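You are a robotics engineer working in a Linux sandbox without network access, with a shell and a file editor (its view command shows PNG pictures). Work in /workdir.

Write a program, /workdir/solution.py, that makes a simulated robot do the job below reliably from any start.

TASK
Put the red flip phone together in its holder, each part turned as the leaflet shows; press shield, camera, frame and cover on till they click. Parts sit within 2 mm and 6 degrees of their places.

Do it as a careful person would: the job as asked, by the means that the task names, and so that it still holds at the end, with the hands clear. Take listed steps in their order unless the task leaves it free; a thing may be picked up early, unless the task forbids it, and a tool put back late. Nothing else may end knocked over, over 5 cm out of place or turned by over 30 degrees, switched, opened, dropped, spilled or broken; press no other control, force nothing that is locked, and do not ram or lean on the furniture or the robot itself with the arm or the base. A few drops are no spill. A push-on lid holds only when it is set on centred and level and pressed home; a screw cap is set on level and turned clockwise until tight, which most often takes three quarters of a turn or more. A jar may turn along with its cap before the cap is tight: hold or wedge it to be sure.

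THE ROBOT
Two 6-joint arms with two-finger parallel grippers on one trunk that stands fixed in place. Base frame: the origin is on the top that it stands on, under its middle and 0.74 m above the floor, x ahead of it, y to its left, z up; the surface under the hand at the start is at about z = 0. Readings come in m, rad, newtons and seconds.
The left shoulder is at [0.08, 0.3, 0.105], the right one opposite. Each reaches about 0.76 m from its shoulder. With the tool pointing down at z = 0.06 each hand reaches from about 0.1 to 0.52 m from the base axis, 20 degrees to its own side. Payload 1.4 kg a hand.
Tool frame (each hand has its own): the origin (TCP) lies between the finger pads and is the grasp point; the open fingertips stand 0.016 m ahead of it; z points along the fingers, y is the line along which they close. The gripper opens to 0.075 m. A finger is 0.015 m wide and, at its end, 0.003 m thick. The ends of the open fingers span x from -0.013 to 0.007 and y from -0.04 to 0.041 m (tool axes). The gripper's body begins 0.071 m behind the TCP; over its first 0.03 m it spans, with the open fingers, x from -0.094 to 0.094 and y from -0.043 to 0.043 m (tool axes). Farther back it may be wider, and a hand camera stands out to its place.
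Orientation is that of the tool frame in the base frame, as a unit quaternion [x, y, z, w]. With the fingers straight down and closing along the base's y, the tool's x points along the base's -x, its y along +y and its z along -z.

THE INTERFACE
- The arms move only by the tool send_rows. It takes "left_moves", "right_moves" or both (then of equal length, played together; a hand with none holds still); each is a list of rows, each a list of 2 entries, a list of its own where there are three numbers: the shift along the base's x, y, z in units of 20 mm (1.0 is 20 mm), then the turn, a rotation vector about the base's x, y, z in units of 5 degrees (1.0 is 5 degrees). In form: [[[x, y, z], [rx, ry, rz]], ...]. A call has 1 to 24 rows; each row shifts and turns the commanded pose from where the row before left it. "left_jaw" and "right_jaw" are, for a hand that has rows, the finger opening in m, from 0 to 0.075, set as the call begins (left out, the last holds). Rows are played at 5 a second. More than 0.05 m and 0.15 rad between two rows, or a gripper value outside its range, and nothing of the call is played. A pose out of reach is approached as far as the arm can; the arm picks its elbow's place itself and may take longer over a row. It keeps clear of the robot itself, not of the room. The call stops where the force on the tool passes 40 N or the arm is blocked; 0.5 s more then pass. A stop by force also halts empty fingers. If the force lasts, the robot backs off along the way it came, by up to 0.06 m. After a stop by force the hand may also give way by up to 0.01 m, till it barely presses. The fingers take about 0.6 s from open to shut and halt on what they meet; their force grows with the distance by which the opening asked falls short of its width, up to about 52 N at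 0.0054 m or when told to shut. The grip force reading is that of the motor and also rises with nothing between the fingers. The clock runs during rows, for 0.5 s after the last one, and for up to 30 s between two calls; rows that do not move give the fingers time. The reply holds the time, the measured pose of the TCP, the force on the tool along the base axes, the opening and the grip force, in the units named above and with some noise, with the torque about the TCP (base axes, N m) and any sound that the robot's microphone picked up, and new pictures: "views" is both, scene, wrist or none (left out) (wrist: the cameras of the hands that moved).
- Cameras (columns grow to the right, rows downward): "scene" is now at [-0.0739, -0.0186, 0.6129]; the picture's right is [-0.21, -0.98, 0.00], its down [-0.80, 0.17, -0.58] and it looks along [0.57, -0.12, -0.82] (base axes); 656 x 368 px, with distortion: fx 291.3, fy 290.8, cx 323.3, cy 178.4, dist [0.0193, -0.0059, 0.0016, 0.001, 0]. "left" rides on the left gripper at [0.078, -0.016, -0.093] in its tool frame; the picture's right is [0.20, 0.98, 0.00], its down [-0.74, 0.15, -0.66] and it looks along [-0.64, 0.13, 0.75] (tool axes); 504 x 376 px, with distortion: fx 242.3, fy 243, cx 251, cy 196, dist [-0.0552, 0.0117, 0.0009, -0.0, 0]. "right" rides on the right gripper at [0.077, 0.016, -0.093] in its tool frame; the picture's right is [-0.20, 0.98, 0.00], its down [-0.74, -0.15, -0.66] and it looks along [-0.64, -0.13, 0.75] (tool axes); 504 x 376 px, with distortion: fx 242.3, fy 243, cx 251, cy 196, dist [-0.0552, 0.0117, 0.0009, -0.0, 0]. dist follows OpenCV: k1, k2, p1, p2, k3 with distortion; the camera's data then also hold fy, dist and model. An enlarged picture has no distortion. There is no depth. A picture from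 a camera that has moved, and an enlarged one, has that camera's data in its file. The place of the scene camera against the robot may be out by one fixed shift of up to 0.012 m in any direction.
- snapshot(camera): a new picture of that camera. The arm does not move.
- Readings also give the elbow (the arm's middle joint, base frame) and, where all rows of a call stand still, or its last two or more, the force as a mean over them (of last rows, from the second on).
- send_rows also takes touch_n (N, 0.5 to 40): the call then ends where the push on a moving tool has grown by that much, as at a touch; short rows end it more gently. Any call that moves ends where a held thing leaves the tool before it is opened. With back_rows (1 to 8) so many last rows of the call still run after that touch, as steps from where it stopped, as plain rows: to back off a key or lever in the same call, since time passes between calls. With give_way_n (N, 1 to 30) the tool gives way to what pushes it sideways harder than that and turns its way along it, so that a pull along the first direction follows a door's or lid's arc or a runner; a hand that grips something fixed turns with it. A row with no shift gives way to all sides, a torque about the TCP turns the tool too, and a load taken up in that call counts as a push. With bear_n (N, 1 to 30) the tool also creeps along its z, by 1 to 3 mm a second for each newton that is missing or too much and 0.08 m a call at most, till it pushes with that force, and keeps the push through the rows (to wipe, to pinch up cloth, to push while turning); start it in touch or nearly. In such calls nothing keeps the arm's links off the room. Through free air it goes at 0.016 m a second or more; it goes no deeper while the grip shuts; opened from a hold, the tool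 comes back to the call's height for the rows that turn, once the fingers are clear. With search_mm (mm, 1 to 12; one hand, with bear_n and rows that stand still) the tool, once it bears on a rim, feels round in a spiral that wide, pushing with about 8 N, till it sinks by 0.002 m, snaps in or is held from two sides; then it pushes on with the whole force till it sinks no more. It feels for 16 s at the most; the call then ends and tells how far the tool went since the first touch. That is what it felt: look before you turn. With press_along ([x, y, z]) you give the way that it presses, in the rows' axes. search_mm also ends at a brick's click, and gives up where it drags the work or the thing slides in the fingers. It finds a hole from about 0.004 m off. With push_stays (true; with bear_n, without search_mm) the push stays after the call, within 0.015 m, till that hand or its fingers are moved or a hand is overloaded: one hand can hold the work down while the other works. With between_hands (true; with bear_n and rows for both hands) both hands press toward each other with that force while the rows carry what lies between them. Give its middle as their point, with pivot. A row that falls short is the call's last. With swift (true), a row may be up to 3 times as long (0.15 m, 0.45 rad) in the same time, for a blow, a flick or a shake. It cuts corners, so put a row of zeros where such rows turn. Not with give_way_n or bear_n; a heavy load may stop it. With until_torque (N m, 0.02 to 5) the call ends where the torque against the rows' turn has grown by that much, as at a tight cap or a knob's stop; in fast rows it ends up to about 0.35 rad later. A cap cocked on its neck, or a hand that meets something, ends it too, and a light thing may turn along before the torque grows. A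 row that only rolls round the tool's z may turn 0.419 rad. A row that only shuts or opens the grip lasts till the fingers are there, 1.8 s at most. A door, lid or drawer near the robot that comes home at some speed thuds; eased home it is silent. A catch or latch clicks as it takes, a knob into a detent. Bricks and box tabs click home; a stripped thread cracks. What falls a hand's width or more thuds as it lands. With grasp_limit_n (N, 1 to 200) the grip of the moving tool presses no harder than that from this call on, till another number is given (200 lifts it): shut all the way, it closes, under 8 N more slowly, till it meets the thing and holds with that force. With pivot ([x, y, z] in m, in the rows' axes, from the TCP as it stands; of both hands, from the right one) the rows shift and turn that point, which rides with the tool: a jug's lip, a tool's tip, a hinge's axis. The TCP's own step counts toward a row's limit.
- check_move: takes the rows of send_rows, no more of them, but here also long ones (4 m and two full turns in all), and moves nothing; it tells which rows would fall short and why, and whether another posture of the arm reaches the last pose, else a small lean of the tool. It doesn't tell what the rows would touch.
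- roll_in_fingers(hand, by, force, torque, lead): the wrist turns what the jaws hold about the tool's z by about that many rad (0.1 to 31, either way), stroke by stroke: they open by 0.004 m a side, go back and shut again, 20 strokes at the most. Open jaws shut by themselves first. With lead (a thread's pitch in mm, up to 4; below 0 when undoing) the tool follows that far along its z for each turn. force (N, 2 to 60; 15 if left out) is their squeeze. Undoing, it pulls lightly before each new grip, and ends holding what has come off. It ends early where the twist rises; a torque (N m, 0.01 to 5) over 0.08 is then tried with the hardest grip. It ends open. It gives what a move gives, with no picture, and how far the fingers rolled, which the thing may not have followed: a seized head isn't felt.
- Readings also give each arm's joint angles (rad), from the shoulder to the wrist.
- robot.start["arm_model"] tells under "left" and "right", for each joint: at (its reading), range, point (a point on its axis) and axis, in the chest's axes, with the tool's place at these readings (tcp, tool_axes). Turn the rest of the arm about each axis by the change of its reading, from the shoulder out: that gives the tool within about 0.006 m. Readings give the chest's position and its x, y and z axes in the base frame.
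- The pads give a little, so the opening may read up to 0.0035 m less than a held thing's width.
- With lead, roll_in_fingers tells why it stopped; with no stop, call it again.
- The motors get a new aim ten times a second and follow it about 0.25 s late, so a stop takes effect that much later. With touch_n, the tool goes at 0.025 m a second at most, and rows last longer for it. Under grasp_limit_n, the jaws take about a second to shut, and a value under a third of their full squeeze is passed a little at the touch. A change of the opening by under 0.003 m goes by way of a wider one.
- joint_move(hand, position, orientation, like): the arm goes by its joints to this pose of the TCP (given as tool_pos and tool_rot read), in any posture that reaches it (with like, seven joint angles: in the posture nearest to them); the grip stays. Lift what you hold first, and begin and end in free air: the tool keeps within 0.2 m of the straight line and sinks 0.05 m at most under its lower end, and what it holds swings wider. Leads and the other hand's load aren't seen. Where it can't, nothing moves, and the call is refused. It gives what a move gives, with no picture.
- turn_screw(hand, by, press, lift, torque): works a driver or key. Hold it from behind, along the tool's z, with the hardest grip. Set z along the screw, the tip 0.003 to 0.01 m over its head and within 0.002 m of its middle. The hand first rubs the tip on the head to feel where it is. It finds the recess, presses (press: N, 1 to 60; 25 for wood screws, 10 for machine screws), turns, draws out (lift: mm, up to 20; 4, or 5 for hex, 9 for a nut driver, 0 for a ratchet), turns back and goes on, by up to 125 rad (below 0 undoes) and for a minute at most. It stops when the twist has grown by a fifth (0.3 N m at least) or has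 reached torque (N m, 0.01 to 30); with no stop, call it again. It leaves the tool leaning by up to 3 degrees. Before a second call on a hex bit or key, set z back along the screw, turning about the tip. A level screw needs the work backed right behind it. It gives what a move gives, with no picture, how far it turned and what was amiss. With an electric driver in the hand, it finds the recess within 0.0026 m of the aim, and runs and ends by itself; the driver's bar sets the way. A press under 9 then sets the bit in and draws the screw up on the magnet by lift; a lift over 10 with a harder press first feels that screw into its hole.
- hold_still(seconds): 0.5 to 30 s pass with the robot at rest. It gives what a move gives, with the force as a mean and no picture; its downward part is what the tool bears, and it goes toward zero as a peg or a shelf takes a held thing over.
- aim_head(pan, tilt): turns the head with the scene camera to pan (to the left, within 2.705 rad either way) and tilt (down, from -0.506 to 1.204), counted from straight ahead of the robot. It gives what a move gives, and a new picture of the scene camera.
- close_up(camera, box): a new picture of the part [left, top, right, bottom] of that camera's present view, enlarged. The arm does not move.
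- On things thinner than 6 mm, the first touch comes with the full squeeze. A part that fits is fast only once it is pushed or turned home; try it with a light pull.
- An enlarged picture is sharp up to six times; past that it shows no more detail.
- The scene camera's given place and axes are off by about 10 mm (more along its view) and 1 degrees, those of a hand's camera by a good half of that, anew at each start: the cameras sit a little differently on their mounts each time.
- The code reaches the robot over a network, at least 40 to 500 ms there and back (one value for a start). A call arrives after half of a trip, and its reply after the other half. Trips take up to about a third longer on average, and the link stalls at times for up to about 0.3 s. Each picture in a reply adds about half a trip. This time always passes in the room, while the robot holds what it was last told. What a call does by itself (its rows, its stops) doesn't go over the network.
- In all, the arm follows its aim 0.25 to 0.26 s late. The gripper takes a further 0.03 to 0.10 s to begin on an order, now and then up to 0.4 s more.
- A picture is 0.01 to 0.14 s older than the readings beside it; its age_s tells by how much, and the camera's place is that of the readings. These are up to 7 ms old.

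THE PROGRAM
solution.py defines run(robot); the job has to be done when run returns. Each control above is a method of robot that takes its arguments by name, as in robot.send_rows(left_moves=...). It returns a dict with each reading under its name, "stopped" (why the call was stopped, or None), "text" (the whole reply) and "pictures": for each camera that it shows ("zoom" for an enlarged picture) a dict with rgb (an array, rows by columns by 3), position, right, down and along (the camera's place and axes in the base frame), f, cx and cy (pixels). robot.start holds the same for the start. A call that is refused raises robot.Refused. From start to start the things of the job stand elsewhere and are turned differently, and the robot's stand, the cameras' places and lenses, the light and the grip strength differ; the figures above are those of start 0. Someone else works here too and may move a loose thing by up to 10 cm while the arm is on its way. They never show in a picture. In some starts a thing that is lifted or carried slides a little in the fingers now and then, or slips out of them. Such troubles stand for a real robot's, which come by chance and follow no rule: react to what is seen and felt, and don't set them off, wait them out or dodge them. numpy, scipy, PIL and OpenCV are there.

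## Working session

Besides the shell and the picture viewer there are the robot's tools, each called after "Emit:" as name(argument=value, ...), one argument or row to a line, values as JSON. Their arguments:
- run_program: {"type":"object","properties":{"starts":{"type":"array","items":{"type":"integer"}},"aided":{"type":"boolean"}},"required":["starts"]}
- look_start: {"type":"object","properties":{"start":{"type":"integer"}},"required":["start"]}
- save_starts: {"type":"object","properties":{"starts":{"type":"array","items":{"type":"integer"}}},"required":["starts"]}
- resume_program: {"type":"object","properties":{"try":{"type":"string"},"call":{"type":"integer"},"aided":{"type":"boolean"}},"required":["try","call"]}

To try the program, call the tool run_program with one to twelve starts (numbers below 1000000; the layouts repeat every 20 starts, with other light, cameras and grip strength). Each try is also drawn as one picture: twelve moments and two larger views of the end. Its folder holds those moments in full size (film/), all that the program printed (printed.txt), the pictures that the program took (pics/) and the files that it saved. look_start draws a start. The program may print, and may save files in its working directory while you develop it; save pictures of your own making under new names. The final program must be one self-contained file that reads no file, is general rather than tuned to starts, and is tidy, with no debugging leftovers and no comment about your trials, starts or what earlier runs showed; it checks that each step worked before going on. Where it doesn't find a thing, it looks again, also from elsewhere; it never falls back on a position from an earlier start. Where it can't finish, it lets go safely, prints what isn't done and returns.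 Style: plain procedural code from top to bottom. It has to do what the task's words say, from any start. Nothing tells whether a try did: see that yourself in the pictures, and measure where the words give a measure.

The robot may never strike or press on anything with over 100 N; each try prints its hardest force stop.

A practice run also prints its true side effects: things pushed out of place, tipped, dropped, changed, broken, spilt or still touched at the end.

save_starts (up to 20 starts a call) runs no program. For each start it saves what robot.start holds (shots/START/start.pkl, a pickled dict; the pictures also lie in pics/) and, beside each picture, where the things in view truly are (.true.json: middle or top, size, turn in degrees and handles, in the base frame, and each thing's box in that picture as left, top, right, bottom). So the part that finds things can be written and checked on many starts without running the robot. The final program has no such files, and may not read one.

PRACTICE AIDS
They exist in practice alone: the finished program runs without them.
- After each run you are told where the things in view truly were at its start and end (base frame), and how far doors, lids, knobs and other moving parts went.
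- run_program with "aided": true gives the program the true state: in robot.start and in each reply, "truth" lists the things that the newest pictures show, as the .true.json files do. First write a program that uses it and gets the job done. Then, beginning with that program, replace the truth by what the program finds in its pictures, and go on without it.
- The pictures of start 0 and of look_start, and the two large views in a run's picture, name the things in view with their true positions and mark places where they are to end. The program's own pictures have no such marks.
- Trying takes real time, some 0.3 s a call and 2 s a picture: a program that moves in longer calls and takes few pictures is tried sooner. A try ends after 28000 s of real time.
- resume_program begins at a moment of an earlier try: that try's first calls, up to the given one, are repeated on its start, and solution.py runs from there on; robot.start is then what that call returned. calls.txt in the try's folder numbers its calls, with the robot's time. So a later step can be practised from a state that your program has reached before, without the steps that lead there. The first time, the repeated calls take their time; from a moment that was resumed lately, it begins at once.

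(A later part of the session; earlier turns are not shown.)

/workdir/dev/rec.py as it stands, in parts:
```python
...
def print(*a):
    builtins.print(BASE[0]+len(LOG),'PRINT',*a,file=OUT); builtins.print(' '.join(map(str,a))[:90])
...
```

```bash
cd /workdir && cat src/40_vision.py src/50_arm.py
```

```text
# ---------------------------------------------------------------- finding things in pictures


def as_view(picture):
    """An enlarged (undistorted) picture, ready for measuring."""
    camera = np.eye(4)
    axes = np.array([picture["right"], picture["down"], picture["along"]]).T
    camera[:3, :3] = Rotation.from_matrix(axes).as_matrix()
    camera[:3, 3] = np.array(picture["position"]) * 1000
    image = picture["rgb"].astype(np.float32)
    return {"image": cv2.GaussianBlur(image, (0, 0), 0.7), "camera": camera, "f": picture["f"],
            "centre": np.array([picture["cx"], picture["cy"]]), "hidden": np.zeros(image.shape[:2], np.uint8)}


def pixels(view, points):
    """Pixels of points that are given in the camera's axes."""
    return view["f"] * points[..., :2] / np.maximum(points[..., 2:], 1.0) + view["centre"]


def sample(image, uv):
    uv = uv.astype(np.float32)
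    return cv2.remap(image, uv[..., 0], uv[..., 1], cv2.INTER_LINEAR, borderMode=cv2.BORDER_REPLICATE)


def hide(view, points, margin):
    """Marks what lies behind a convex body (corners in the camera's axes) as not to be measured."""
    hull = cv2.convexHull(np.clip(pixels(view, points), -9000, 9000).astype(np.int32))
    cv2.fillConvexPoly(view["hidden"], hull, 1)
    cv2.polylines(view["hidden"], [hull], True, 1, int(2 * margin * view["f"] / points[:, 2].max()) + 3)


def behind_boxes(points, eye, boxes):
    """Which points are hidden from the eye by a box (x0, y0, z0, x1, y1, z1)."""
    ray = (eye - points + 1e-9)[:, None]
    a, b = (boxes[:, :3] - points[:, None]) / ray, (boxes[:, 3:] - points[:, None]) / ray
    enter, leave = np.minimum(a, b).max(2), np.maximum(a, b).min(2)
    return (leave > np.maximum(enter, 0) + 1e-3).any(1)


def facing(thing, eye):
    edges = thing["edges"]
    ray = eye - edges[:, :3]
    toward = np.sum(ray * edges[:, 3:6], 1) / np.linalg.norm(ray, axis=1)
    edges = edges[toward * edges[:, 9] >= 0]
    return edges[~behind_boxes(edges[:, :3], eye, thing["boxes"])]


def visible(view, thing, T):
    """The edge points of a thing at pose T that a view shows."""
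    M = inv(view["camera"]) @ T
    edges = facing(thing, inv(M)[:3, 3])
    uv = np.round(pixels(view, apply(M, edges[:, :3]))).astype(int)
    rows, columns = view["hidden"].shape
    inside = (uv >= 4).all(1) & (uv[:, 0] < columns - 4) & (uv[:, 1] < rows - 4)
    return edges[inside][view["hidden"][uv[inside, 1], uv[inside, 0]] == 0]


def match_edges(view, edges, T, reach):
    """Seeks each edge point across its edge. Gives pixel, normal, whether found and pixels per mm."""
    M = inv(view["camera"]) @ T
    points = apply(M, edges[:, :3])
    uv = pixels(view, points)
    along = pixels(view, points + 0.1 * np.cross([0, 0, 1], edges[:, 3:6]) @ M[:3, :3].T) - uv
    normal = along[:, ::-1] * [-1, 1] / np.linalg.norm(along, axis=1, keepdims=True)
    scale = view["f"] / points[:, 2]
    radius = np.maximum(reach * scale, 2.5)
    steps = np.arange(-int(radius.max()) - 3, int(radius.max()) + 4)
    strip = uv[:, None] + steps[None, :, None] * normal[:, None]
    beside = (normal[:, ::-1] * [-1, 1])[:, None]
    colours = sum(sample(view["image"], strip + k * beside) for k in (-1.2, 0, 1.2)) / 3
    tone = np.einsum("nsc,nc->ns", colours, edges[:, 6:9])
    slope = (tone[:, :-2] - tone[:, 2:]) / 2
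    before, here, after = slope[:, :-2], slope[:, 1:-1], slope[:, 2:]
    away = steps[None, 2:-2] / radius[:, None]
    peak = (here >= before) & (here > after) & (here > 1.6) & (np.abs(away) <= 1)
    best = np.argmax(np.where(peak, here * np.exp(-away ** 2), 0), 1)
    at = np.arange(len(edges)), best
    bend = np.minimum(before[at] - 2 * here[at] + after[at], -1e-6)
    offset = steps[2:-2][best] + np.clip(0.5 * (before[at] - after[at]) / bend, -0.5, 0.5)
    return uv + offset[:, None] * normal, normal, peak[at], scale


def edge_errors(view, edges, T, found, normal):
    """Distances in pixels from the found edges, and their slopes by a twist of the thing."""
    M = inv(view["camera"]) @ T
    points = apply(M, edges[:, :3])
    error = np.sum((found - pixels(view, points)) * normal, 1)
    slope = np.c_[normal, -np.sum(normal * points[:, :2], 1) / points[:, 2]] * view["f"] / points[:, 2:]
    slope = slope @ M[:3, :3]
    return error, np.c_[slope, np.cross(edges[:, :3], slope)]


def slid(edges, slides):
    """Edge points with each layer of a pile slid by its own small (x, y, turn)."""
    x, y, turn = slides[edges[:, 10].astype(int)].T if len(slides) else (0, 0, 0)
    return np.c_[edges[:, 0] + x - turn * edges[:, 1], edges[:, 1] + y + turn * edges[:, 0], edges[:, 2:]]


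def fit(views, thing, guess, deviation, reach=2.0):
    """Fits a thing's pose to the edges in the views, from a guess with the given deviation.

    Gives the pose, the share of its visible edge points that agree, and how far its layers have slid.
    """
    T, share, slides = guess, 0.0, np.zeros((len(thing["play"]), 3))
    prior = np.diag(1 / np.r_[deviation, np.outer(thing["play"], [1, 1, 0.025]).ravel()] ** 2)
    for reach in [r for r in (6, 4, 3, 2, 1.4, 1, 0.7, 0.5, 0.35, 0.3) if r <= reach]:
        shown = [(view, visible(view, thing, T)) for view in views]
        matches = [(view, edges, *match_edges(view, slid(edges, slides), T, reach)) for view, edges in shown if len(edges)]
        if sum(len(m[1]) for m in matches) < 12:
            return T, 0.0, slides
        layer = np.concatenate([m[1][:, 10:11] for m in matches])
        found = np.concatenate([m[4] for m in matches])
        scale = np.concatenate([m[5] for m in matches])
        limit = np.maximum(reach * scale, 1.6)
        noise = np.hypot(0.5, 0.12 * scale) * max(1.0, reach / 0.5)
        for narrow in (1.5, 1.0, 0.7, 0.7):
            parts = [edge_errors(view, slid(edges, slides), T, uv, normal) for view, edges, uv, normal, _, _ in matches]
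            error, slope = np.concatenate([p[0] for p in parts]), np.vstack([p[1] for p in parts])
            slope = np.hstack([slope] + [slope[:, [0, 1, 5]] * (layer == k) for k in range(len(slides))])
            weight = found * np.maximum(1 - (error / (narrow * limit)) ** 2, 0) ** 2 / noise ** 2
            pull = slope.T @ (weight * error) - prior @ np.r_[to_twist(inv(guess) @ T), slides.ravel()]
            change = np.linalg.solve(slope.T @ (slope * weight[:, None]) + prior, pull)
            T, slides = T @ from_twist(change[:6]), slides + change[6:].reshape(-1, 3)
        share = np.mean(found & (np.abs(error) < np.maximum(0.2 * scale, 1.0)))
    return T, share, slides


def search(view, thing, guess, reach, turns, cell, count=1):
    """Slides and turns a thing in its own plane around a guess. Gives the best (score, pose) pairs."""
    M = inv(view["camera"]) @ guess
    eye = inv(M)[:3, 3]
    height = np.median(thing["edges"][:, 2])
    border = int(np.linalg.norm(thing["edges"][:, :2], axis=1).max() / cell) + int(20 / cell)
    nx, ny = (np.broadcast_to(reach, 2) / cell).astype(int)
    xs, ys = np.arange(-nx - border, nx + border + 1) * cell, np.arange(-ny - border, ny + border + 1) * cell
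    uv = pixels(view, apply(M, np.stack(np.broadcast_arrays(xs[:, None], ys[None], height), -1)))
    blur = max(0.4 * cell * view["f"] / np.linalg.norm(eye), 0.3)
    top = cv2.GaussianBlur(sample(cv2.GaussianBlur(view["image"], (0, 0), blur), uv), (0, 0), 0.7)
    rows, columns = view["hidden"].shape
    shown = (uv > 0).all(2) & (uv[..., 0] < columns) & (uv[..., 1] < rows) & (sample(view["hidden"], uv) == 0)
    slopes, answers = {}, {}

    def answer(tone, direction):
        if tone not in slopes:
            gx, gy = np.gradient(top @ np.float32(tone))
            size = np.hypot(gx, gy) + 1e-3
            slopes[tone] = gx / size, gy / size, size ** 2 / (size ** 2 + 9)
        if (tone, direction) not in answers:
            gx, gy, strength = slopes[tone]
            agree = -(gx * float(np.cos(direction * np.pi / 12)) + gy * float(np.sin(direction * np.pi / 12)))
            answers[tone, direction] = np.where(shown, 50 * strength * np.maximum(agree, 0) ** 4, 12).astype(np.int16)
        return answers[tone, direction]

    best = np.zeros((2 * nx + 1, 2 * ny + 1))
    best_turn = np.zeros_like(best)
    for turn in turns:
        edges = moved(facing(thing, apply(pose(yaw=-turn), eye)), pose(yaw=turn))
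        edges = edges[np.linspace(0, len(edges) - 1, min(len(edges), 160)).astype(int)]
        flat = eye[:2] + (edges[:, :2] - eye[:2]) * (height - eye[2]) / (edges[:, 2:3] - eye[2])
        cells = np.clip(np.round(flat / cell).astype(int) + border, 0, 2 * border)
        directions = np.round(np.arctan2(edges[:, 4], edges[:, 3]) * 12 / np.pi).astype(int) % 24
        total = np.zeros(best.shape, np.int16)
        for (i, j), tone, direction in zip(cells, edges[:, 6:9], directions):
            total += answer(tuple(tone), direction)[i:i + 2 * nx + 1, j:j + 2 * ny + 1]
        score = total / (50 * len(edges))
        best_turn[score > best] = turn
        best = np.maximum(best, score)
    results, gap = [], int(2.5 / cell) + 2
    for _ in range(count):
        i, j = np.unravel_index(np.argmax(best), best.shape)
        results.append((best[i, j], guess @ pose((i - nx) * cell, (j - ny) * cell, 0, best_turn[i, j])))
        best[max(i - gap, 0):i + gap + 1, max(j - gap, 0):j + gap + 1] = 0
    return results


# ---------------------------------------------------------------- moving an arm
# Hand axes: origin between the fingertips' corners on the camera's side, x away from the camera,
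# y along the jaws, z up the fingers.

TIPS = pose(2, 0, 16, pitch=180)
JOINTS = [0, 1, 3, 4, 5, 6]
STILL = np.zeros(6)
BRISK, GENTLE = 0.09, 0.05  # rad a row for the fastest joint
TOUCH = 6  # an upward force over this many N is more than the joints' friction
WRIST = 3  # this joint's command runs far ahead of its reading, so it cannot use all its range


class Mishap(Exception):
    """A step has not worked and has to be begun anew."""


def make_arm(robot, name):
    model = robot.start["arm_model"][name]
    chest = np.array(robot.start["chest position"])
    tool = pose(*1000 * (chest + model["tcp"]))
    tool[:3, :3] = Rotation.from_matrix(np.transpose(model["tool_axes"])).as_matrix()
    axes = np.array(model["axis"])[JOINTS]
    arm = {"robot": robot, "name": name, "side": 1 if name == "left" else -1, "lens": robot.start["pictures"][name],
           "points": 1000 * (chest + np.array(model["point"])[JOINTS]), "at": np.array(model["at"])[JOINTS],
           "axes": axes / np.linalg.norm(axes, axis=1, keepdims=True), "range": np.array(model["range"])[JOINTS],
           "home": tool @ TIPS, "skew": np.eye(3), "sounds": []}
    arm["range"][WRIST] *= 0.93
    take_readings(arm, robot.start)
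    arm["eye"] = inv(arm["hand"]) @ as_view(arm["lens"])["camera"]
    return arm


def take_readings(arm, reply):
    """The hand's pose is the one read, turned by the skew that the pictures have shown."""
    name = arm["name"]
    tool = pose(*1000 * np.array(reply[name + "_tool_pos"]))
    tool[:3, :3] = Rotation.from_quat(reply[name + "_tool_rot"]).as_matrix()
    arm["hand"] = turned(tool @ TIPS, arm["skew"])
    arm["opening"] = 1000 * reply[name + "_grip_width"]
    arm["push"] = reply[name + "_ft_force"][2]


def forward(arm, angles):
    """The hand's pose at these joint angles, and its slopes by them."""
    T, points, axes = np.eye(4), [], []
    for point, axis, angle in zip(arm["points"], arm["axes"], angles - arm["at"]):
        points.append(apply(T, point))
        axes.append(T[:3, :3] @ axis)
        joint = from_twist(np.r_[0, 0, 0, axis * angle])
        joint[:3, 3] = point - apply(joint, point)
        T = T @ joint
    T = turned(T @ arm["home"], arm["skew"])
    return T, np.c_[np.cross(axes, T[:3, 3] - points), axes].T


def bearing(arm, T):
    x, y = T[:2, 3] - arm["points"][0, :2]
    return np.degrees(np.arctan2(y, x))


def joints_for(arm, goal):
    """Joint angles for a hand pose, and by how many degrees they keep clear of their limits."""
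    swing = bearing(arm, goal)
    angles = np.radians([-arm["side"] * swing, 25, 80, 70, 90, -arm["side"] * wrap(swing - yaw_of(goal))])
    for _ in range(30):
        T, slopes = forward(arm, angles)
        change = np.linalg.lstsq(slopes, step_between(T, goal), rcond=None)[0]
        angles = angles + change / max(1.0, np.abs(change).max() / 0.4)
        if np.abs(change).max() < 1e-4:
            return angles, np.degrees(np.minimum(angles - arm["range"][:, 0], arm["range"][:, 1] - angles).min())
    return angles, -90.0


def within_reach(arm, goal):
    """The pose with the fingers leaned outward just enough for the wrist."""
    across = pose(yaw=bearing(arm, goal))[:3, 1]
    for lean in range(50):
        leaned = turned(goal, Rotation.from_rotvec(-np.radians(lean) * across).as_matrix())
        if joints_for(arm, leaned)[1] > 3:
            return leaned
    raise Mishap("a place is out of reach")


def send(arm, steps, opening=None, **options):
    """Plays steps of the fingertips (shift and rotation vector, base axes), one a row."""
    rows, hand = [], arm["hand"]
    for step in steps:
        after = shifted(turned(hand, Rotation.from_rotvec(step[3:]).as_matrix()), step[:3])
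        row = step_between(*[turned(T, arm["skew"].T) @ inv(TIPS) for T in (hand, after)])
        rows.append([(row[:3] / 20).round(6).tolist(), (np.degrees(row[3:]) / 5).round(6).tolist()])
        hand = after
    if opening is not None:
        options[arm["name"] + "_jaw"] = float(np.clip(opening, 0, 75)) / 1000
    for first in range(0, len(rows), 24):
        reply = arm["robot"].send_rows(**{arm["name"] + "_moves": rows[first:first + 24]}, **options)
        take_readings(arm, reply)
        arm["sounds"] += re.findall("snap|click|pop", reply.get("heard") or "")
        if "out of reach" in reply["text"]:
            arm["range"][WRIST, 1] = max(arm["range"][WRIST, 1] - 0.03, 1.3)
            raise Mishap("the arm fell short")
        if reply["stopped"]:
            raise Mishap(reply["stopped"])


def clicked(arm):
    """Whether more latches were heard to take than to pop open."""
    return len(arm["sounds"]) > 2 * arm["sounds"].count("pop")


def straight(step, pace=20):
    """A step cut into rows of at most so many mm."""
    count = int(max(np.linalg.norm(step[:3]) / pace, np.linalg.norm(step[3:]) / 0.1)) + 1
    return [np.asarray(step, float) / count] * count


def upward(height):
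    return np.array([0, 0, height, 0, 0, 0], float)


def travel(arm, goal, pace=BRISK, **options):
    """Swings the hand to a pose in free air, turning the wrist the way its range allows."""
    goal = within_reach(arm, goal)
    for _ in range(3):
        start, end = joints_for(arm, arm["hand"])[0], joints_for(arm, goal)[0]
        path = [forward(arm, angles)[0] for angles in np.linspace(start, end, int(np.abs(end - start).max() / pace) + 2)]
        for T, height in zip(path, np.linspace(arm["hand"][2, 3], goal[2, 3], len(path))):
            T[2, 3] = height
        send(arm, [row for A, B in zip(path, path[1:]) for row in straight(step_between(A, B), 45)] + [STILL], **options)
        left = step_between(arm["hand"], goal)
        if np.linalg.norm(left[:3]) < 12 and np.linalg.norm(left[3:]) < 0.1:
            return
    raise Mishap("the arm did not get to its goal")


def settle(arm, step):
    """Makes a step by way of a point 14 mm over its end, so that every joint's slack lies the same way."""
    rock = np.r_[0, 0, 0, apply(pose(yaw=bearing(arm, arm["hand"])), [0.035, 0, -0.03])]
    lift = np.clip(step[2] + 14, 0, 11)
    send(arm, [upward(lift), *straight(step + upward(14 - lift) + rock), STILL, -rock, STILL,
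               *map(upward, (-6, -3.5, -1.5, -1, -1, -1))])


def correct(arm, error):
    """Makes good an error; a small one only in part, as some of it is chance. In touch it pushes no harder."""
    size = np.abs(np.r_[error[:3], 2 * np.degrees(error[3:])])
    step = error * np.interp(size, [2, 6], [0.45, 1])
    if arm["push"] > TOUCH:
        step[2] = max(step[2], (arm["push"] - TOUCH) / 3)
    settle(arm, step)


def rise(arm, height):
    """Lifts the fingertips to a height, gently at first, and leans them if the wrist needs it."""
    way = height - arm["hand"][2, 3]
    if way > 3:
        rest = step_between(arm["hand"], within_reach(arm, shifted(arm["hand"], (0, 0, way + 3)))) - upward(min(way, 10))
        send(arm, straight(upward(min(way, 10)), 4) + straight(rest, 12) + [STILL])


def bear_down(arm, force, depth):
    """Goes down, by so many mm at most, till the hand pushes with this force or something clicks.

    Gives how far it went.
    """
    gone, sounds = 0.0, len(arm["sounds"])
    while gone < depth and arm["push"] < force and len(arm["sounds"]) == sounds:
        way = np.clip((force - arm["push"]) / 4, 1.2, 4)
        send(arm, straight(upward(-way), 1.5) + [STILL])
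        gone += way
    return gone


def ease_off(arm):
    for _ in range(8):
        if arm["push"] > TOUCH:
            send(arm, straight(upward(1 + (arm["push"] - TOUCH) / 2), 1.5))
```

```bash
cd /workdir && cat build.sh final.sh dev/part.sh dev/rec.py dev/e9.py dev/show.py dev/rd.py; ls; ls runs 2>/dev/null | tail -12
```

```text
#!/bin/sh
# ./build.sh [dev files...]  -> solution.py
cd /workdir; cat src/*.py "$@" > solution.py; python3 -m py_compile solution.py
#!/bin/sh
cat src/*.py | grep -v -E '^\s*note\(|# note$' | sed -e :a -e '/^\n*$/{$d;N;ba' -e '}' > ${1:-solution.py}
#!/bin/sh
# part.sh run previous-part [max lines]
awk -v p="== done $2" 'f{print} f&&/== done/{exit} index($0,p){f=1}' /workdir/runs/$1/out.txt | sed -E 's/([0-9]\.[0-9])[0-9]/\1/g' | cut -c1-100
# ======== development only
import pickle, time, traceback, builtins
np.set_printoptions(precision=2,suppress=True,linewidth=200)
LOG=[]; TAG=['']; FITS=[]; NZ=[0]; OUT=open('out.txt','w',buffering=1); BASE=[0]
def print(*a):
    builtins.print(BASE[0]+len(LOG),'PRINT',*a,file=OUT); builtins.print(' '.join(map(str,a))[:90])
class Rec:
    def __init__(s,r): s.r=r; s.start=r.start; s.Refused=r.Refused; s.last=r.start; s.truth={t['name']:t for t in r.start.get('truth',[])}
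    def __getattr__(s,name):
        def f(**k):
            r=getattr(s.r,name)(**k)
            if 'left_tool_pos' in r: s.last=r
            for t in r.get('truth',[]): s.truth[t['name']]=t
            d={a:b for a,b in r.items() if a!='pictures'}
            if 'zoom' in r.get('pictures',{}): r['pictures']['zoom']['n']=NZ[0]; NZ[0]+=1
            d['pictures']={c:{a:b for a,b in p.items() if a!='rgb'} for c,p in r.get('pictures',{}).items()}
            d['call']=name; d['args']=k; d['tag']=TAG[0]; LOG.append(d)
            ex=[l for l in r['text'].split('\n') if not l.startswith(('left_','right_','chest','head','clock','pictures')) and 'joints allow' not in l and 'of its own' not in l]
            if ex and name!='check_move': builtins.print(BASE[0]+len(LOG),'   !',name,ex,file=OUT)
            return r
        return f
_as_view=as_view
def as_view(p): return dict(_as_view(p),n=p.get('n',-1))
_fit=fit; THINGS={}
def fit(views,thing,guess,deviation,reach=2.0):
    r=_fit(views,thing,guess,deviation,reach)
    key=(len(LOG),thing['size'])
    f=dict(call=BASE[0]+len(LOG),key=key,tag=TAG[0],views=[dict(n=v['n'],camera=v['camera'],hidden=cv2.imencode('.png',v['hidden'])[1]) for v in views],thing=dict(thing,edges=thing['edges'].astype(np.float32)),guess=guess,dev=deviation,reach=reach,T=r[0],share=r[1],info=r[2])
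    if FITS and FITS[-1]['key']==key:
        if r[1]>FITS[-1]['share']: FITS[-1]=f
    else: FITS.append(f)
    return r
_survey=survey; NS=[0]
def survey(robot):
    v=_survey(robot); cv2.imwrite('survey%d.jpg'%NS[0],v['image'][:,:,::-1].astype(np.uint8),[1,96]); pickle.dump({k:x for k,x in v.items() if k not in('image','hidden')},open('survey%d.pkl'%NS[0],'wb')); NS[0]+=1; return v
def six(T):
    t=to_twist(T) if np.ndim(T)==2 else T
    return '[%.2f %.2f %.2f | %.2f %.2f %.2f]'%(*t[:3],*np.degrees(t[3:]))
def save(): pickle.dump(LOG,open('log.pkl','wb')); pickle.dump(FITS,open('fits.pkl','wb'))
def note(what,v,e,extra=None,arm=None):
    builtins.print(BASE[0]+len(LOG),what,'%.2f'%v,six(e),*(['%.2f'%extra] if extra is not None else []),*(['Fz%.0f s%.2f'%(arm["push"],FITS[-1]['share'] if FITS else 0)] if arm else []),file=OUT)
LONG={'housing':'flip phone housing','key mat':'key mat','board':'circuit board','sim':'sim card','ringer':'ringer','battery':'flat battery','shield':'shield can','camera':'camera module','frame':'middle frame','cover':'battery cover'}
def tr(robot,name):
    t=robot.truth.get(LONG[name]); builtins.print(BASE[0]+len(LOG),'== done',name,'wall %d'%(time.time()-T0),'cpu %d'%time.process_time(),'sim',robot.last.get('clock'),*([t['centre'],t['yaw'],t['tilt'],t['foot_top_z']] if t else []),file=OUT)
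T0=time.time()
def dump(job,name):
    j=dict(job,robot=None,arms=[dict(a,robot=None) for a in job['arms']],arm=job['arm']['name']); 
    j['survey']=dict(j['survey'],image=cv2.imencode('.jpg',j['survey']['image'].astype(np.uint8))[1],hidden=None)
    for a in j['arms']: a['lens']=dict(a['lens'],rgb=a['lens']['rgb'].shape)
    pickle.dump((j,name,BASE[0]+len(LOG)),open('state_%d.pkl'%(BASE[0]+len(LOG)),'wb'))
def undump(robot):
    import base64,zlib
    r=robot.r.hold_still(seconds=0.5); blob=zlib.decompress(base64.b64decode(STATES[min(STATES,key=lambda t:abs(t+1-r['clock']))]))
    j,name,BASE[0]=pickle.loads(blob); j['robot']=robot
    im=cv2.imdecode(j['survey']['image'],1); j['survey'].update(image=im.astype(np.float32),hidden=np.zeros(im.shape[:2],np.uint8))
    for a in j['arms']:
        a['robot']=robot; take_readings(a,r); a['lens']['rgb']=np.zeros(a['lens']['rgb'],np.uint8)
    j['arm']=j['arms'][j['arm']=='right']; BASE[0]+=1
    return j
_advance=advance
def advance(job,name):
    dump(job,name); _advance(job,name)
STATES=None; LAST=None
_run,_fit_part,_make_job,_prepare=run,fit_part,make_job,prepare
def fit_part(job,name):
    if name in job['seated'] or LAST in job['seated']: return
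    TAG[0]=name; _fit_part(job,name); tr(job['robot'],name); save()
def make_job(robot): return _make_job(robot) if STATES is None else undump(robot)
def prepare(job):
    if STATES is None: _prepare(job)
def run(robot):
    try: _run(Rec(robot))
    except Exception: print('FAILED by exception in',TAG[0]); traceback.print_exc(file=OUT)
    save()
from lib import *
# show.py run scale call call ...
F=fits(sys.argv[1]); best={}
for f in F:
    if f['call'] not in best or f['share']>best[f['call']]['share']: best[f['call']]=f
fshow([best[min(best,key=lambda c:abs(c-int(a)))] for a in sys.argv[3:]],k=float(sys.argv[2]))
from lib import *
run=rundir(sys.argv[1]); L=pickle.load(open(run+'/log.pkl','rb')); base=int(sys.argv[4]) if len(sys.argv)>4 else 0
R0=None
for i in range(int(sys.argv[2]),int(sys.argv[3])+1):
    d=L[i-1-base]
    for a in ('left','right'):
        if a+'_moves' in d['args']:
            R=pose(*1000*np.array(d[a+'_tool_pos'])); R[:3,:3]=Rotation.from_quat(d[a+'_tool_rot']).as_matrix(); R=R@TIPS
            if R0 is None: R0=R; print(six(R))
            m=np.array(d['args'][a+'_moves']); print(i,a[0],len(m),'cmd',np.round(m[:,0].sum(0)*20,1),d['args'].get(a+'_jaw',''),'read',six(step_between(R0,R)),d[a+'_ft_force'],d[a+'_grip_width'])
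__pycache__
build.sh
dev
final.sh
mont.py
pics
runs
shots
solution.py
src
start0
tmp
023_start39
023_start9
024_start31
024_start34
024_start35
024_start37
024_start38
024_start42
024_start43
024_start48
024_start50
024_start56
```

```bash
cd /workdir && cat dev/lib.py; dev/part.sh 024_start31 shield | head -150
```

```text
import sys,glob; sys.path.insert(0,'/workdir/dev')
from data import *
for f in sorted(glob.glob('/workdir/src/*.py')): exec(open(f).read())
np.set_printoptions(precision=2,suppress=True,linewidth=200)
def rectify(vs,T,z,L,W,s=8,grid=10):
    """image with x to the right, y up"""
    xs=np.arange(-L/2,L/2,1/s); ys=np.arange(W/2,-W/2,-1/s)
    X=np.stack(np.broadcast_arrays(xs[None],ys[:,None],z),-1); out=np.zeros(X.shape,np.uint8)
    for v in vs:
        uv=pixels(v,apply(inv(v['camera'])@T,X)); h,w=v['hidden'].shape
        ok=(uv>0).all(2)&(uv[...,0]<w-1)&(uv[...,1]<h-1)
        out[ok]=sample(v['image'],uv)[ok]
    if grid:
        for x in np.arange(-200,200,grid):
            if abs(x)<L/2: cv2.putText(out,str(x),(int((x+L/2)*s)-6,10),0,0.35,(255,255,0))
            if abs(x)<W/2: cv2.putText(out,str(x),(0,int((W/2-x)*s)+3),0,0.35,(255,255,0))
            for y in np.arange(-200,200,grid): cv2.drawMarker(out,(int(round((x+L/2)*s)),int(round((W/2-y)*s))),(0,255,0),cv2.MARKER_CROSS,5)
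    return out
def overlay(v,thing,T,im=None,k=1,reach=0.4):
    if im is None:
        im=v['image'].copy(); im[v['hidden']>0]=im[v['hidden']>0]*0.8+[40,0,40]
        im=cv2.resize(im.clip(0,255).astype(np.uint8),None,fx=k,fy=k,interpolation=cv2.INTER_CUBIC)
    e=visible(v,thing,T)
    if len(e):
        f,n,ok,sc=match_edges(v,e,T,reach); err,_=edge_errors(v,e,T,f,n)
        uv=pixels(v,apply(inv(v['camera'])@T,e[:,:3]))
        for p,o,r,s in zip(uv,ok,err,sc):
            cv2.circle(im,tuple(np.round(((p+0.5)*k-0.5)*16).astype(int).tolist()),14,(0,255,0) if o and abs(r)<max(1,0.2*s) else (255,0,255),-1,cv2.LINE_AA,4)
    return im
TRUE0={'housing':pose(221.3,80,0,-95),'mat':pose(397,161,13,-9),'board':pose(410,240,13,-9),'sim':pose(376,-192,13,1),'ringer':pose(377,-242,13,1),'battery':pose(378,-301,13,1),'shield':pose(374,-99,13,1),'camera':pose(375,-147,13,1),'frame':pose(123,-116,0,224),'cover':pose(423,323,13,-9),'holder':pose(370,30,0,0),'wide':pose(410,240,0,-9),'narrow':pose(376,-203,0,1)}
LONG={'housing':'flip phone housing','mat':'key mat','board':'circuit board','sim':'sim card','ringer':'ringer','battery':'flat battery','shield':'shield can','camera':'camera module','frame':'middle frame','cover':'battery cover','holder':'holder','wide':'wide parts rest','narrow':'narrow parts rest'}
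def model_views():
    V=views(load(6)); V={k:v for k,v in V.items() if not k.startswith(('flip','holder/left'))}
    V.update({k:v for k,v in views(load(7)).items() if not k.startswith(('step','fing','own','flip phone housing/right'))})
    return {k:[as_view(p) for p in v if 'dist' not in p] for k,v in V.items()}

def load_survey(run):
    v=pickle.load(open(run+'/survey.pkl','rb')); v['image']=cv2.imread(run+'/survey.png')[:,:,::-1].astype(np.float32); v['hidden']=np.zeros(v['image'].shape[:2],np.uint8); return v
def six(T):
    t=to_twist(T) if np.ndim(T)==2 else T
    return '[%.2f %.2f %.2f | %.2f %.2f %.2f]'%(*t[:3],*np.degrees(t[3:]))
def rundir(run): return run if '/' in str(run) else sorted(glob.glob('/workdir/runs/%s*'%(('%03d_'%int(run)) if str(run).isdigit() else run)))[0]
def fits(run):
    run=rundir(run); F=pickle.load(open(run+'/fits.pkl','rb'))
    fs=sorted(glob.glob(run+'/pics/*zoom.png'),key=lambda f:int(os.path.basename(f).split('_')[0]))
    for f in F:
        for v in f['views']: v['file']=fs[v['n']]
    return F
def fviews(f):
    out=[]
    for v in f['views']:
        j=json.load(open(v['file'][:-3]+'json')); j['rgb']=cv2.imread(v['file'])[:,:,::-1]
        out.append(dict(as_view(j),camera=v['camera'],hidden=cv2.imdecode(v['hidden'],0)))
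    return out
def fshow(fl,k=1,W=1600,path='/workdir/tmp/a.png'):
    ims=[]
    for f in fl:
        for v in fviews(f):
            im=overlay(v,f['thing'],f['T'],k=k); cv2.putText(im,'%d %s %.2f'%(f['call'],f['tag'],f['share']),(3,12),0,0.45,(255,255,0)); ims.append(im)
    sheet(ims,path,W)
def mask_fingers(v,eye,opening):
    v['hidden'][:]=0
    for side in (1, -1):
        for sections in zip(FINGER, FINGER[1:]):
            hide(v, apply(inv(eye), [[x, side * (opening / 2 + y), z] for z, x0, x1, t in sections for x in (x0, x1) for y in (0, t)]), 0.5)
203 on rest 1.0 [0.0 -0.0 -0.0 | -0.0 0.0 -0.0] 1.0
203 grasp right 0.0 [-4.0 0.0 2.8 | 0.0 -8.0 0.0]
204 pick 15.8 [2.3 14.0 -21.9 | -1.7 -2.6 1.6] Fz-0 s1.0
206 pick 15.8 [0.7 1.1 -2.1 | -0.9 -0.4 0.4] Fz1 s0.9
206 pick 3.7 [0.7 1.1 -14.2 | -0.9 -0.4 0.4] Fz1 s0.9
208 pick 3.7 [-0.3 1.3 -1.7 | -0.6 0.1 0.3] Fz1 s0.9
210 pick 3.7 [-0.2 0.4 -1.5 | -0.2 -0.0 0.2] Fz2 s0.9
212 pick 3.7 [-0.5 0.3 -0.9 | -0.2 0.1 0.1] Fz2 s0.9
214 pick 3.7 [-0.2 -0.0 -0.4 | 0.0 0.0 0.0] Fz2 s0.9
215 shut 10.0 [-4.3 0.0 2.0 | -0.1 -8.0 0.0] -2.1 Fz2 s0.9
217 raw 1.0 [-4.5 0.1 1.0 | -0.4 -7.6 -0.2] 10.0
219 raw 1.0 [-4.5 0.1 1.1 | -1.2 -7.7 -0.7] 10.0
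220 set 0.4 [-1.2 0.0 31.3 | 0.3 -0.6 1.4] 1.4 Fz-2 s0.8
222 raw 1.0 [-4.4 0.1 0.9 | -1.2 -7.7 -1.0] 10.0
223 set 0.5 [-2.0 -1.8 8.8 | -0.3 0.5 -0.3] 2.0 Fz2 s0.8
225 raw 1.0 [-4.6 0.2 1.2 | -0.6 -7.6 -0.7] 10.0
226 set 0.2 [-1.1 -1.9 0.5 | -0.8 0.2 -0.6] 2.0 Fz3 s0.8
228 raw 0.9 [-0.7 -1.6 -3.2 | -6.7 -5.2 -5.2] 10.0
229 set 5.2 [-3.3 1.2 4.4 | 5.4 -2.0 4.4] 3.8 Fz3 s0.8
231 raw 0.8 [-0.9 -0.7 -2.3 | -4.0 -9.8 -8.5] 10.0
232 set 4.0 [-2.0 -0.6 9.9 | -1.7 2.9 2.7] 2.3 Fz1 s0.7
234 raw 0.7 [2.0 -1.9 -4.9 | -4.5 -11.1 -9.7] 10.0
235 set 6.6 [-3.7 1.1 13.4 | 0.0 1.3 1.1] 3.8 Fz2 s0.7
237 raw 1.0 [-4.1 0.0 0.6 | -2.2 -8.0 -1.8] 10.0
238 set 0.9 [5.0 -1.9 7.9 | -1.9 -2.5 -7.4] 5.8 Fz2 s0.7
240 raw 1.0 [-4.5 0.1 1.1 | -1.3 -7.6 -1.0] 10.0
241 set 0.3 [1.2 -1.0 13.1 | -1.3 -0.7 -1.1] 1.3 Fz2 s0.7
243 raw 0.9 [0.6 -1.4 -3.9 | -3.6 -9.2 -2.2] 10.0
244 set 5.6 [-4.3 1.1 5.1 | 1.8 1.3 1.2] 4.4 Fz2 s0.8
246 raw 0.9 [-4.2 0.1 0.7 | -0.8 -8.0 -1.0] 10.0
247 set 0.6 [3.5 -1.8 6.9 | -2.0 -0.8 -0.8] 3.6 Fz2 s0.7
249 raw 1.0 [-4.5 0.1 1.1 | -1.2 -7.6 -0.6] 10.0
250 set 0.4 [1.6 -0.6 12.9 | -0.2 -0.6 -0.8] 1.7 Fz1 s0.7
252 raw 0.9 [0.5 -1.3 -3.8 | -3.3 -9.2 -2.4] 10.0
253 set 5.5 [-4.2 1.0 5.0 | 1.8 1.2 1.0] 4.3 Fz2 s0.7
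255 raw 0.9 [-3.9 0.0 0.4 | -1.2 -8.1 -1.2] 10.0
256 set 1.0 [3.0 -1.6 8.2 | -1.5 -0.5 -0.1] 3.0 Fz2 s0.8
258 raw 1.0 [-4.4 0.1 1.0 | -1.2 -7.7 -0.7] 10.0
259 set 0.4 [1.7 -0.2 11.5 | -0.3 -0.9 -0.5] 1.7 Fz1 s0.8
261 raw 0.9 [-0.3 -0.9 -3.0 | -2.3 -9.0 -1.6] 10.0
262 set 4.6 [-3.2 0.7 4.2 | 0.6 1.0 1.0] 3.3 Fz2 s0.8
264 raw 0.9 [-4.3 0.1 0.8 | -0.8 -7.9 -0.8] 10.0
265 set 0.6 [2.6 -1.2 7.8 | -0.8 -0.9 -0.8] 2.7 Fz1 s0.8
267 raw 0.8 [3.2 -2.2 -6.2 | -5.0 -9.0 -4.4] 10.0
268 set 8.0 [-6.3 1.9 7.6 | 3.1 0.8 3.4] 6.7 Fz2 s0.8
270 raw 1.0 [-4.1 0.0 0.6 | -1.2 -8.1 -1.0] 10.0
271 set 0.8 [6.7 -2.3 5.2 | -3.4 -0.3 -3.6] 7.1 Fz2 s0.8
273 raw 1.0 [-4.5 0.1 1.0 | -1.0 -7.7 -0.5] 10.0
274 set 0.4 [0.6 -0.3 13.5 | -0.1 -0.6 -1.0] 0.7 Fz1 s0.7
276 raw 0.8 [0.1 -1.8 -4.4 | -6.2 -2.2 -4.1] 10.0
277 set 6.3 [-4.2 1.5 5.6 | 4.6 -5.7 3.6] 4.6 Fz0 s0.8
279 raw 0.9 [-4.3 0.1 0.9 | -1.3 -7.9 -1.2] 10.0
280 set 0.5 [2.3 -2.1 6.3 | -1.1 2.6 -2.5] 2.5 Fz1 s0.8
282 raw 0.9 [1.8 -1.8 -4.9 | -3.9 -9.6 -2.0] 10.0
283 set 6.7 [-4.7 1.1 6.4 | 1.9 1.8 -0.0] 4.7 Fz0 s0.7
285 raw 1.0 [-4.2 0.0 0.7 | -0.8 -8.1 -0.4] 10.0
286 set 0.7 [6.1 -1.1 5.8 | -2.5 -0.7 -1.8] 6.3 Fz1 s0.7
288 raw 1.0 [-4.5 0.1 1.1 | -0.5 -7.7 -0.2] 10.0
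289 set 0.3 [1.0 -0.2 13.5 | -0.4 -0.8 -0.9] 1.1 Fz2 s0.7
291 raw 0.9 [0.3 -1.2 -3.6 | -3.2 -8.6 -1.8] 10.0
292 set 5.3 [-4.0 0.5 4.7 | 2.3 0.6 1.9] 4.2 Fz3 s0.7
294 raw 0.9 [-2.2 -0.2 -1.1 | -1.8 -9.0 -3.7] 10.0
295 set 2.7 [0.1 -0.5 8.4 | -0.9 0.7 2.4] 0.7 Fz1 s0.8
297 raw 0.9 [1.7 -1.7 -4.8 | -4.1 -9.5 -2.8] 10.0
298 set 6.6 [-4.6 1.6 6.3 | 1.5 0.7 -0.1] 4.6 Fz2 s0.8
300 raw 1.0 [-4.1 0.0 0.6 | -1.1 -8.1 -0.9] 10.0
301 set 0.8 [5.5 -1.1 7.1 | -2.1 -0.9 -2.5] 5.8 Fz1 s0.8
303 raw 1.0 [-4.6 0.1 1.1 | -0.9 -7.6 -0.4] 10.0
304 set 0.3 [0.9 -0.5 12.5 | -0.7 -1.0 -1.0] 1.0 Fz2 s0.8
306 raw 0.8 [2.2 -2.0 -5.5 | -4.9 -8.1 -3.8] 10.0
307 set 7.3 [-5.4 1.7 6.7 | 3.3 0.0 3.2] 5.8 Fz1 s0.8
309 raw 0.9 [-2.8 -0.1 -0.5 | -2.0 -8.7 -3.3] 10.0
310 set 2.0 [3.6 -2.3 6.8 | -2.9 0.6 -0.2] 3.6 Fz1 s0.8
312 raw 1.0 [-4.4 0.1 1.0 | -0.6 -7.9 -0.3] 10.0
313 set 0.4 [2.7 -0.6 10.8 | -1.0 -0.5 -3.5] 3.1 Fz1 s0.8
314 PRINT camera: the camera does not come to its seat
318 raw 1.0 [-4.4 0.1 1.0 | -0.6 -7.7 -0.4] 10.0
319 set 0.4 [-0.2 -2.5 25.2 | -0.9 -0.2 0.3] 2.5 Fz-4 s0.8
321 raw 1.0 [-4.5 0.1 1.1 | -0.3 -7.7 -0.4] 10.0
322 set 0.3 [-2.5 -1.4 8.9 | -0.6 0.9 0.2] 2.5 Fz1 s0.8
324 raw 1.0 [-4.6 0.1 1.2 | 0.1 -7.7 -0.0] 10.0
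325 set 0.2 [-1.0 -1.0 0.4 | -0.7 0.5 -0.2] 1.1 Fz3 s0.8
327 raw 0.9 [1.5 -1.3 -4.7 | -2.6 -9.3 -2.2] 10.0
328 set 6.3 [-4.8 1.0 5.8 | 2.3 2.1 2.2] 5.0 Fz4 s0.7
330 raw 0.9 [-1.9 -0.3 -1.4 | -1.8 -9.2 -3.9] 10.0
331 set 2.9 [1.1 -0.7 7.8 | -0.2 0.3 1.6] 1.3 Fz-0 s0.8
333 raw 0.8 [0.2 -1.0 -3.4 | -2.8 -9.9 -5.5] 10.0
334 set 5.0 [-1.0 -0.4 5.0 | 0.3 0.6 2.2] 1.2 Fz2 s0.8
336 raw 0.8 [0.5 -1.0 -3.7 | -2.5 -9.9 -5.1] 10.0
337 set 5.3 [-1.1 0.3 5.1 | -0.1 0.3 0.2] 1.1 Fz4 s0.8
339 raw 0.8 [-0.0 -0.9 -3.1 | -2.8 -9.8 -5.6] 10.0
340 set 4.7 [0.4 -0.3 4.4 | 0.2 0.2 0.1] 0.4 Fz4 s0.8
342 raw 0.8 [0.3 -0.9 -3.5 | -2.4 -9.9 -5.1] 10.0
343 set 5.1 [-0.8 0.2 4.9 | -0.3 0.1 -0.2] 0.8 Fz3 s0.8
345 raw 0.8 [-0.2 -0.6 -2.9 | -1.5 -10.0 -5.0] 10.0
346 set 4.4 [0.1 -0.2 4.2 | -0.5 0.0 -0.5] 0.3 Fz3 s0.8
354 result 0.5 [2.0 -0.1 2.1 | 2.1 -10.6 -7.0] 2.8
355 touch 9.0 [4.5 -5.2 -9.5 | -4.5 -11.1 -1.8] Fz2 s0.5
357 touch 9.0 [2.5 1.0 4.6 | -0.0 -1.2 0.3] Fz2 s0.8
359 touch 1.5 [1.6 0.8 -1.2 | -0.0 -0.4 0.0] Fz-1 s0.8
361 touch 1.5 [0.5 0.3 -1.9 | -0.2 -0.2 0.1] Fz2 s0.8
361 nudge 0.0 [-8.0 2.1 0.0 | 0.0 0.0 0.0] Fz2 s0.8
362 slid 0.0 [-2.2 1.1 -6.7 | -0.1 -1.2 0.3] Fz5 s0.8
369 result 0.5 [-1.4 0.0 0.9 | 1.5 1.7 -5.6] 2.0
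370 touch 9.0 [2.8 -6.3 -10.2 | -4.0 -10.6 -1.9] Fz-2 s0.5
372 touch 9.0 [0.1 0.1 1.7 | -0.6 -0.8 0.2] Fz1 s0.8
374 touch 1.5 [0.0 0.1 0.1 | -0.5 -0.5 0.1] Fz2 s0.8
374 nudge 0.0 [9.9 -1.4 0.0 | 0.0 0.0 0.0] Fz2 s0.8
375    ! send_rows ['heard: snap']
375 slid 0.0 [4.1 -1.3 -6.3 | 0.3 0.5 0.3] Fz8 s0.8
382 result 0.8 [-0.2 -0.1 -0.0 | -0.7 0.8 -5.9] 0.8
382 == done camera wall 908 cpu 75 sim 544.3
```

```bash
cd /workdir/dev && python3 show.py 024_start31 1.3 217 225 228 243 252 339 && python3 -c "
import cv2; print(cv2.imread('/workdir/tmp/a.png').shape)"
```

```text
(1467, 1310, 3)
```

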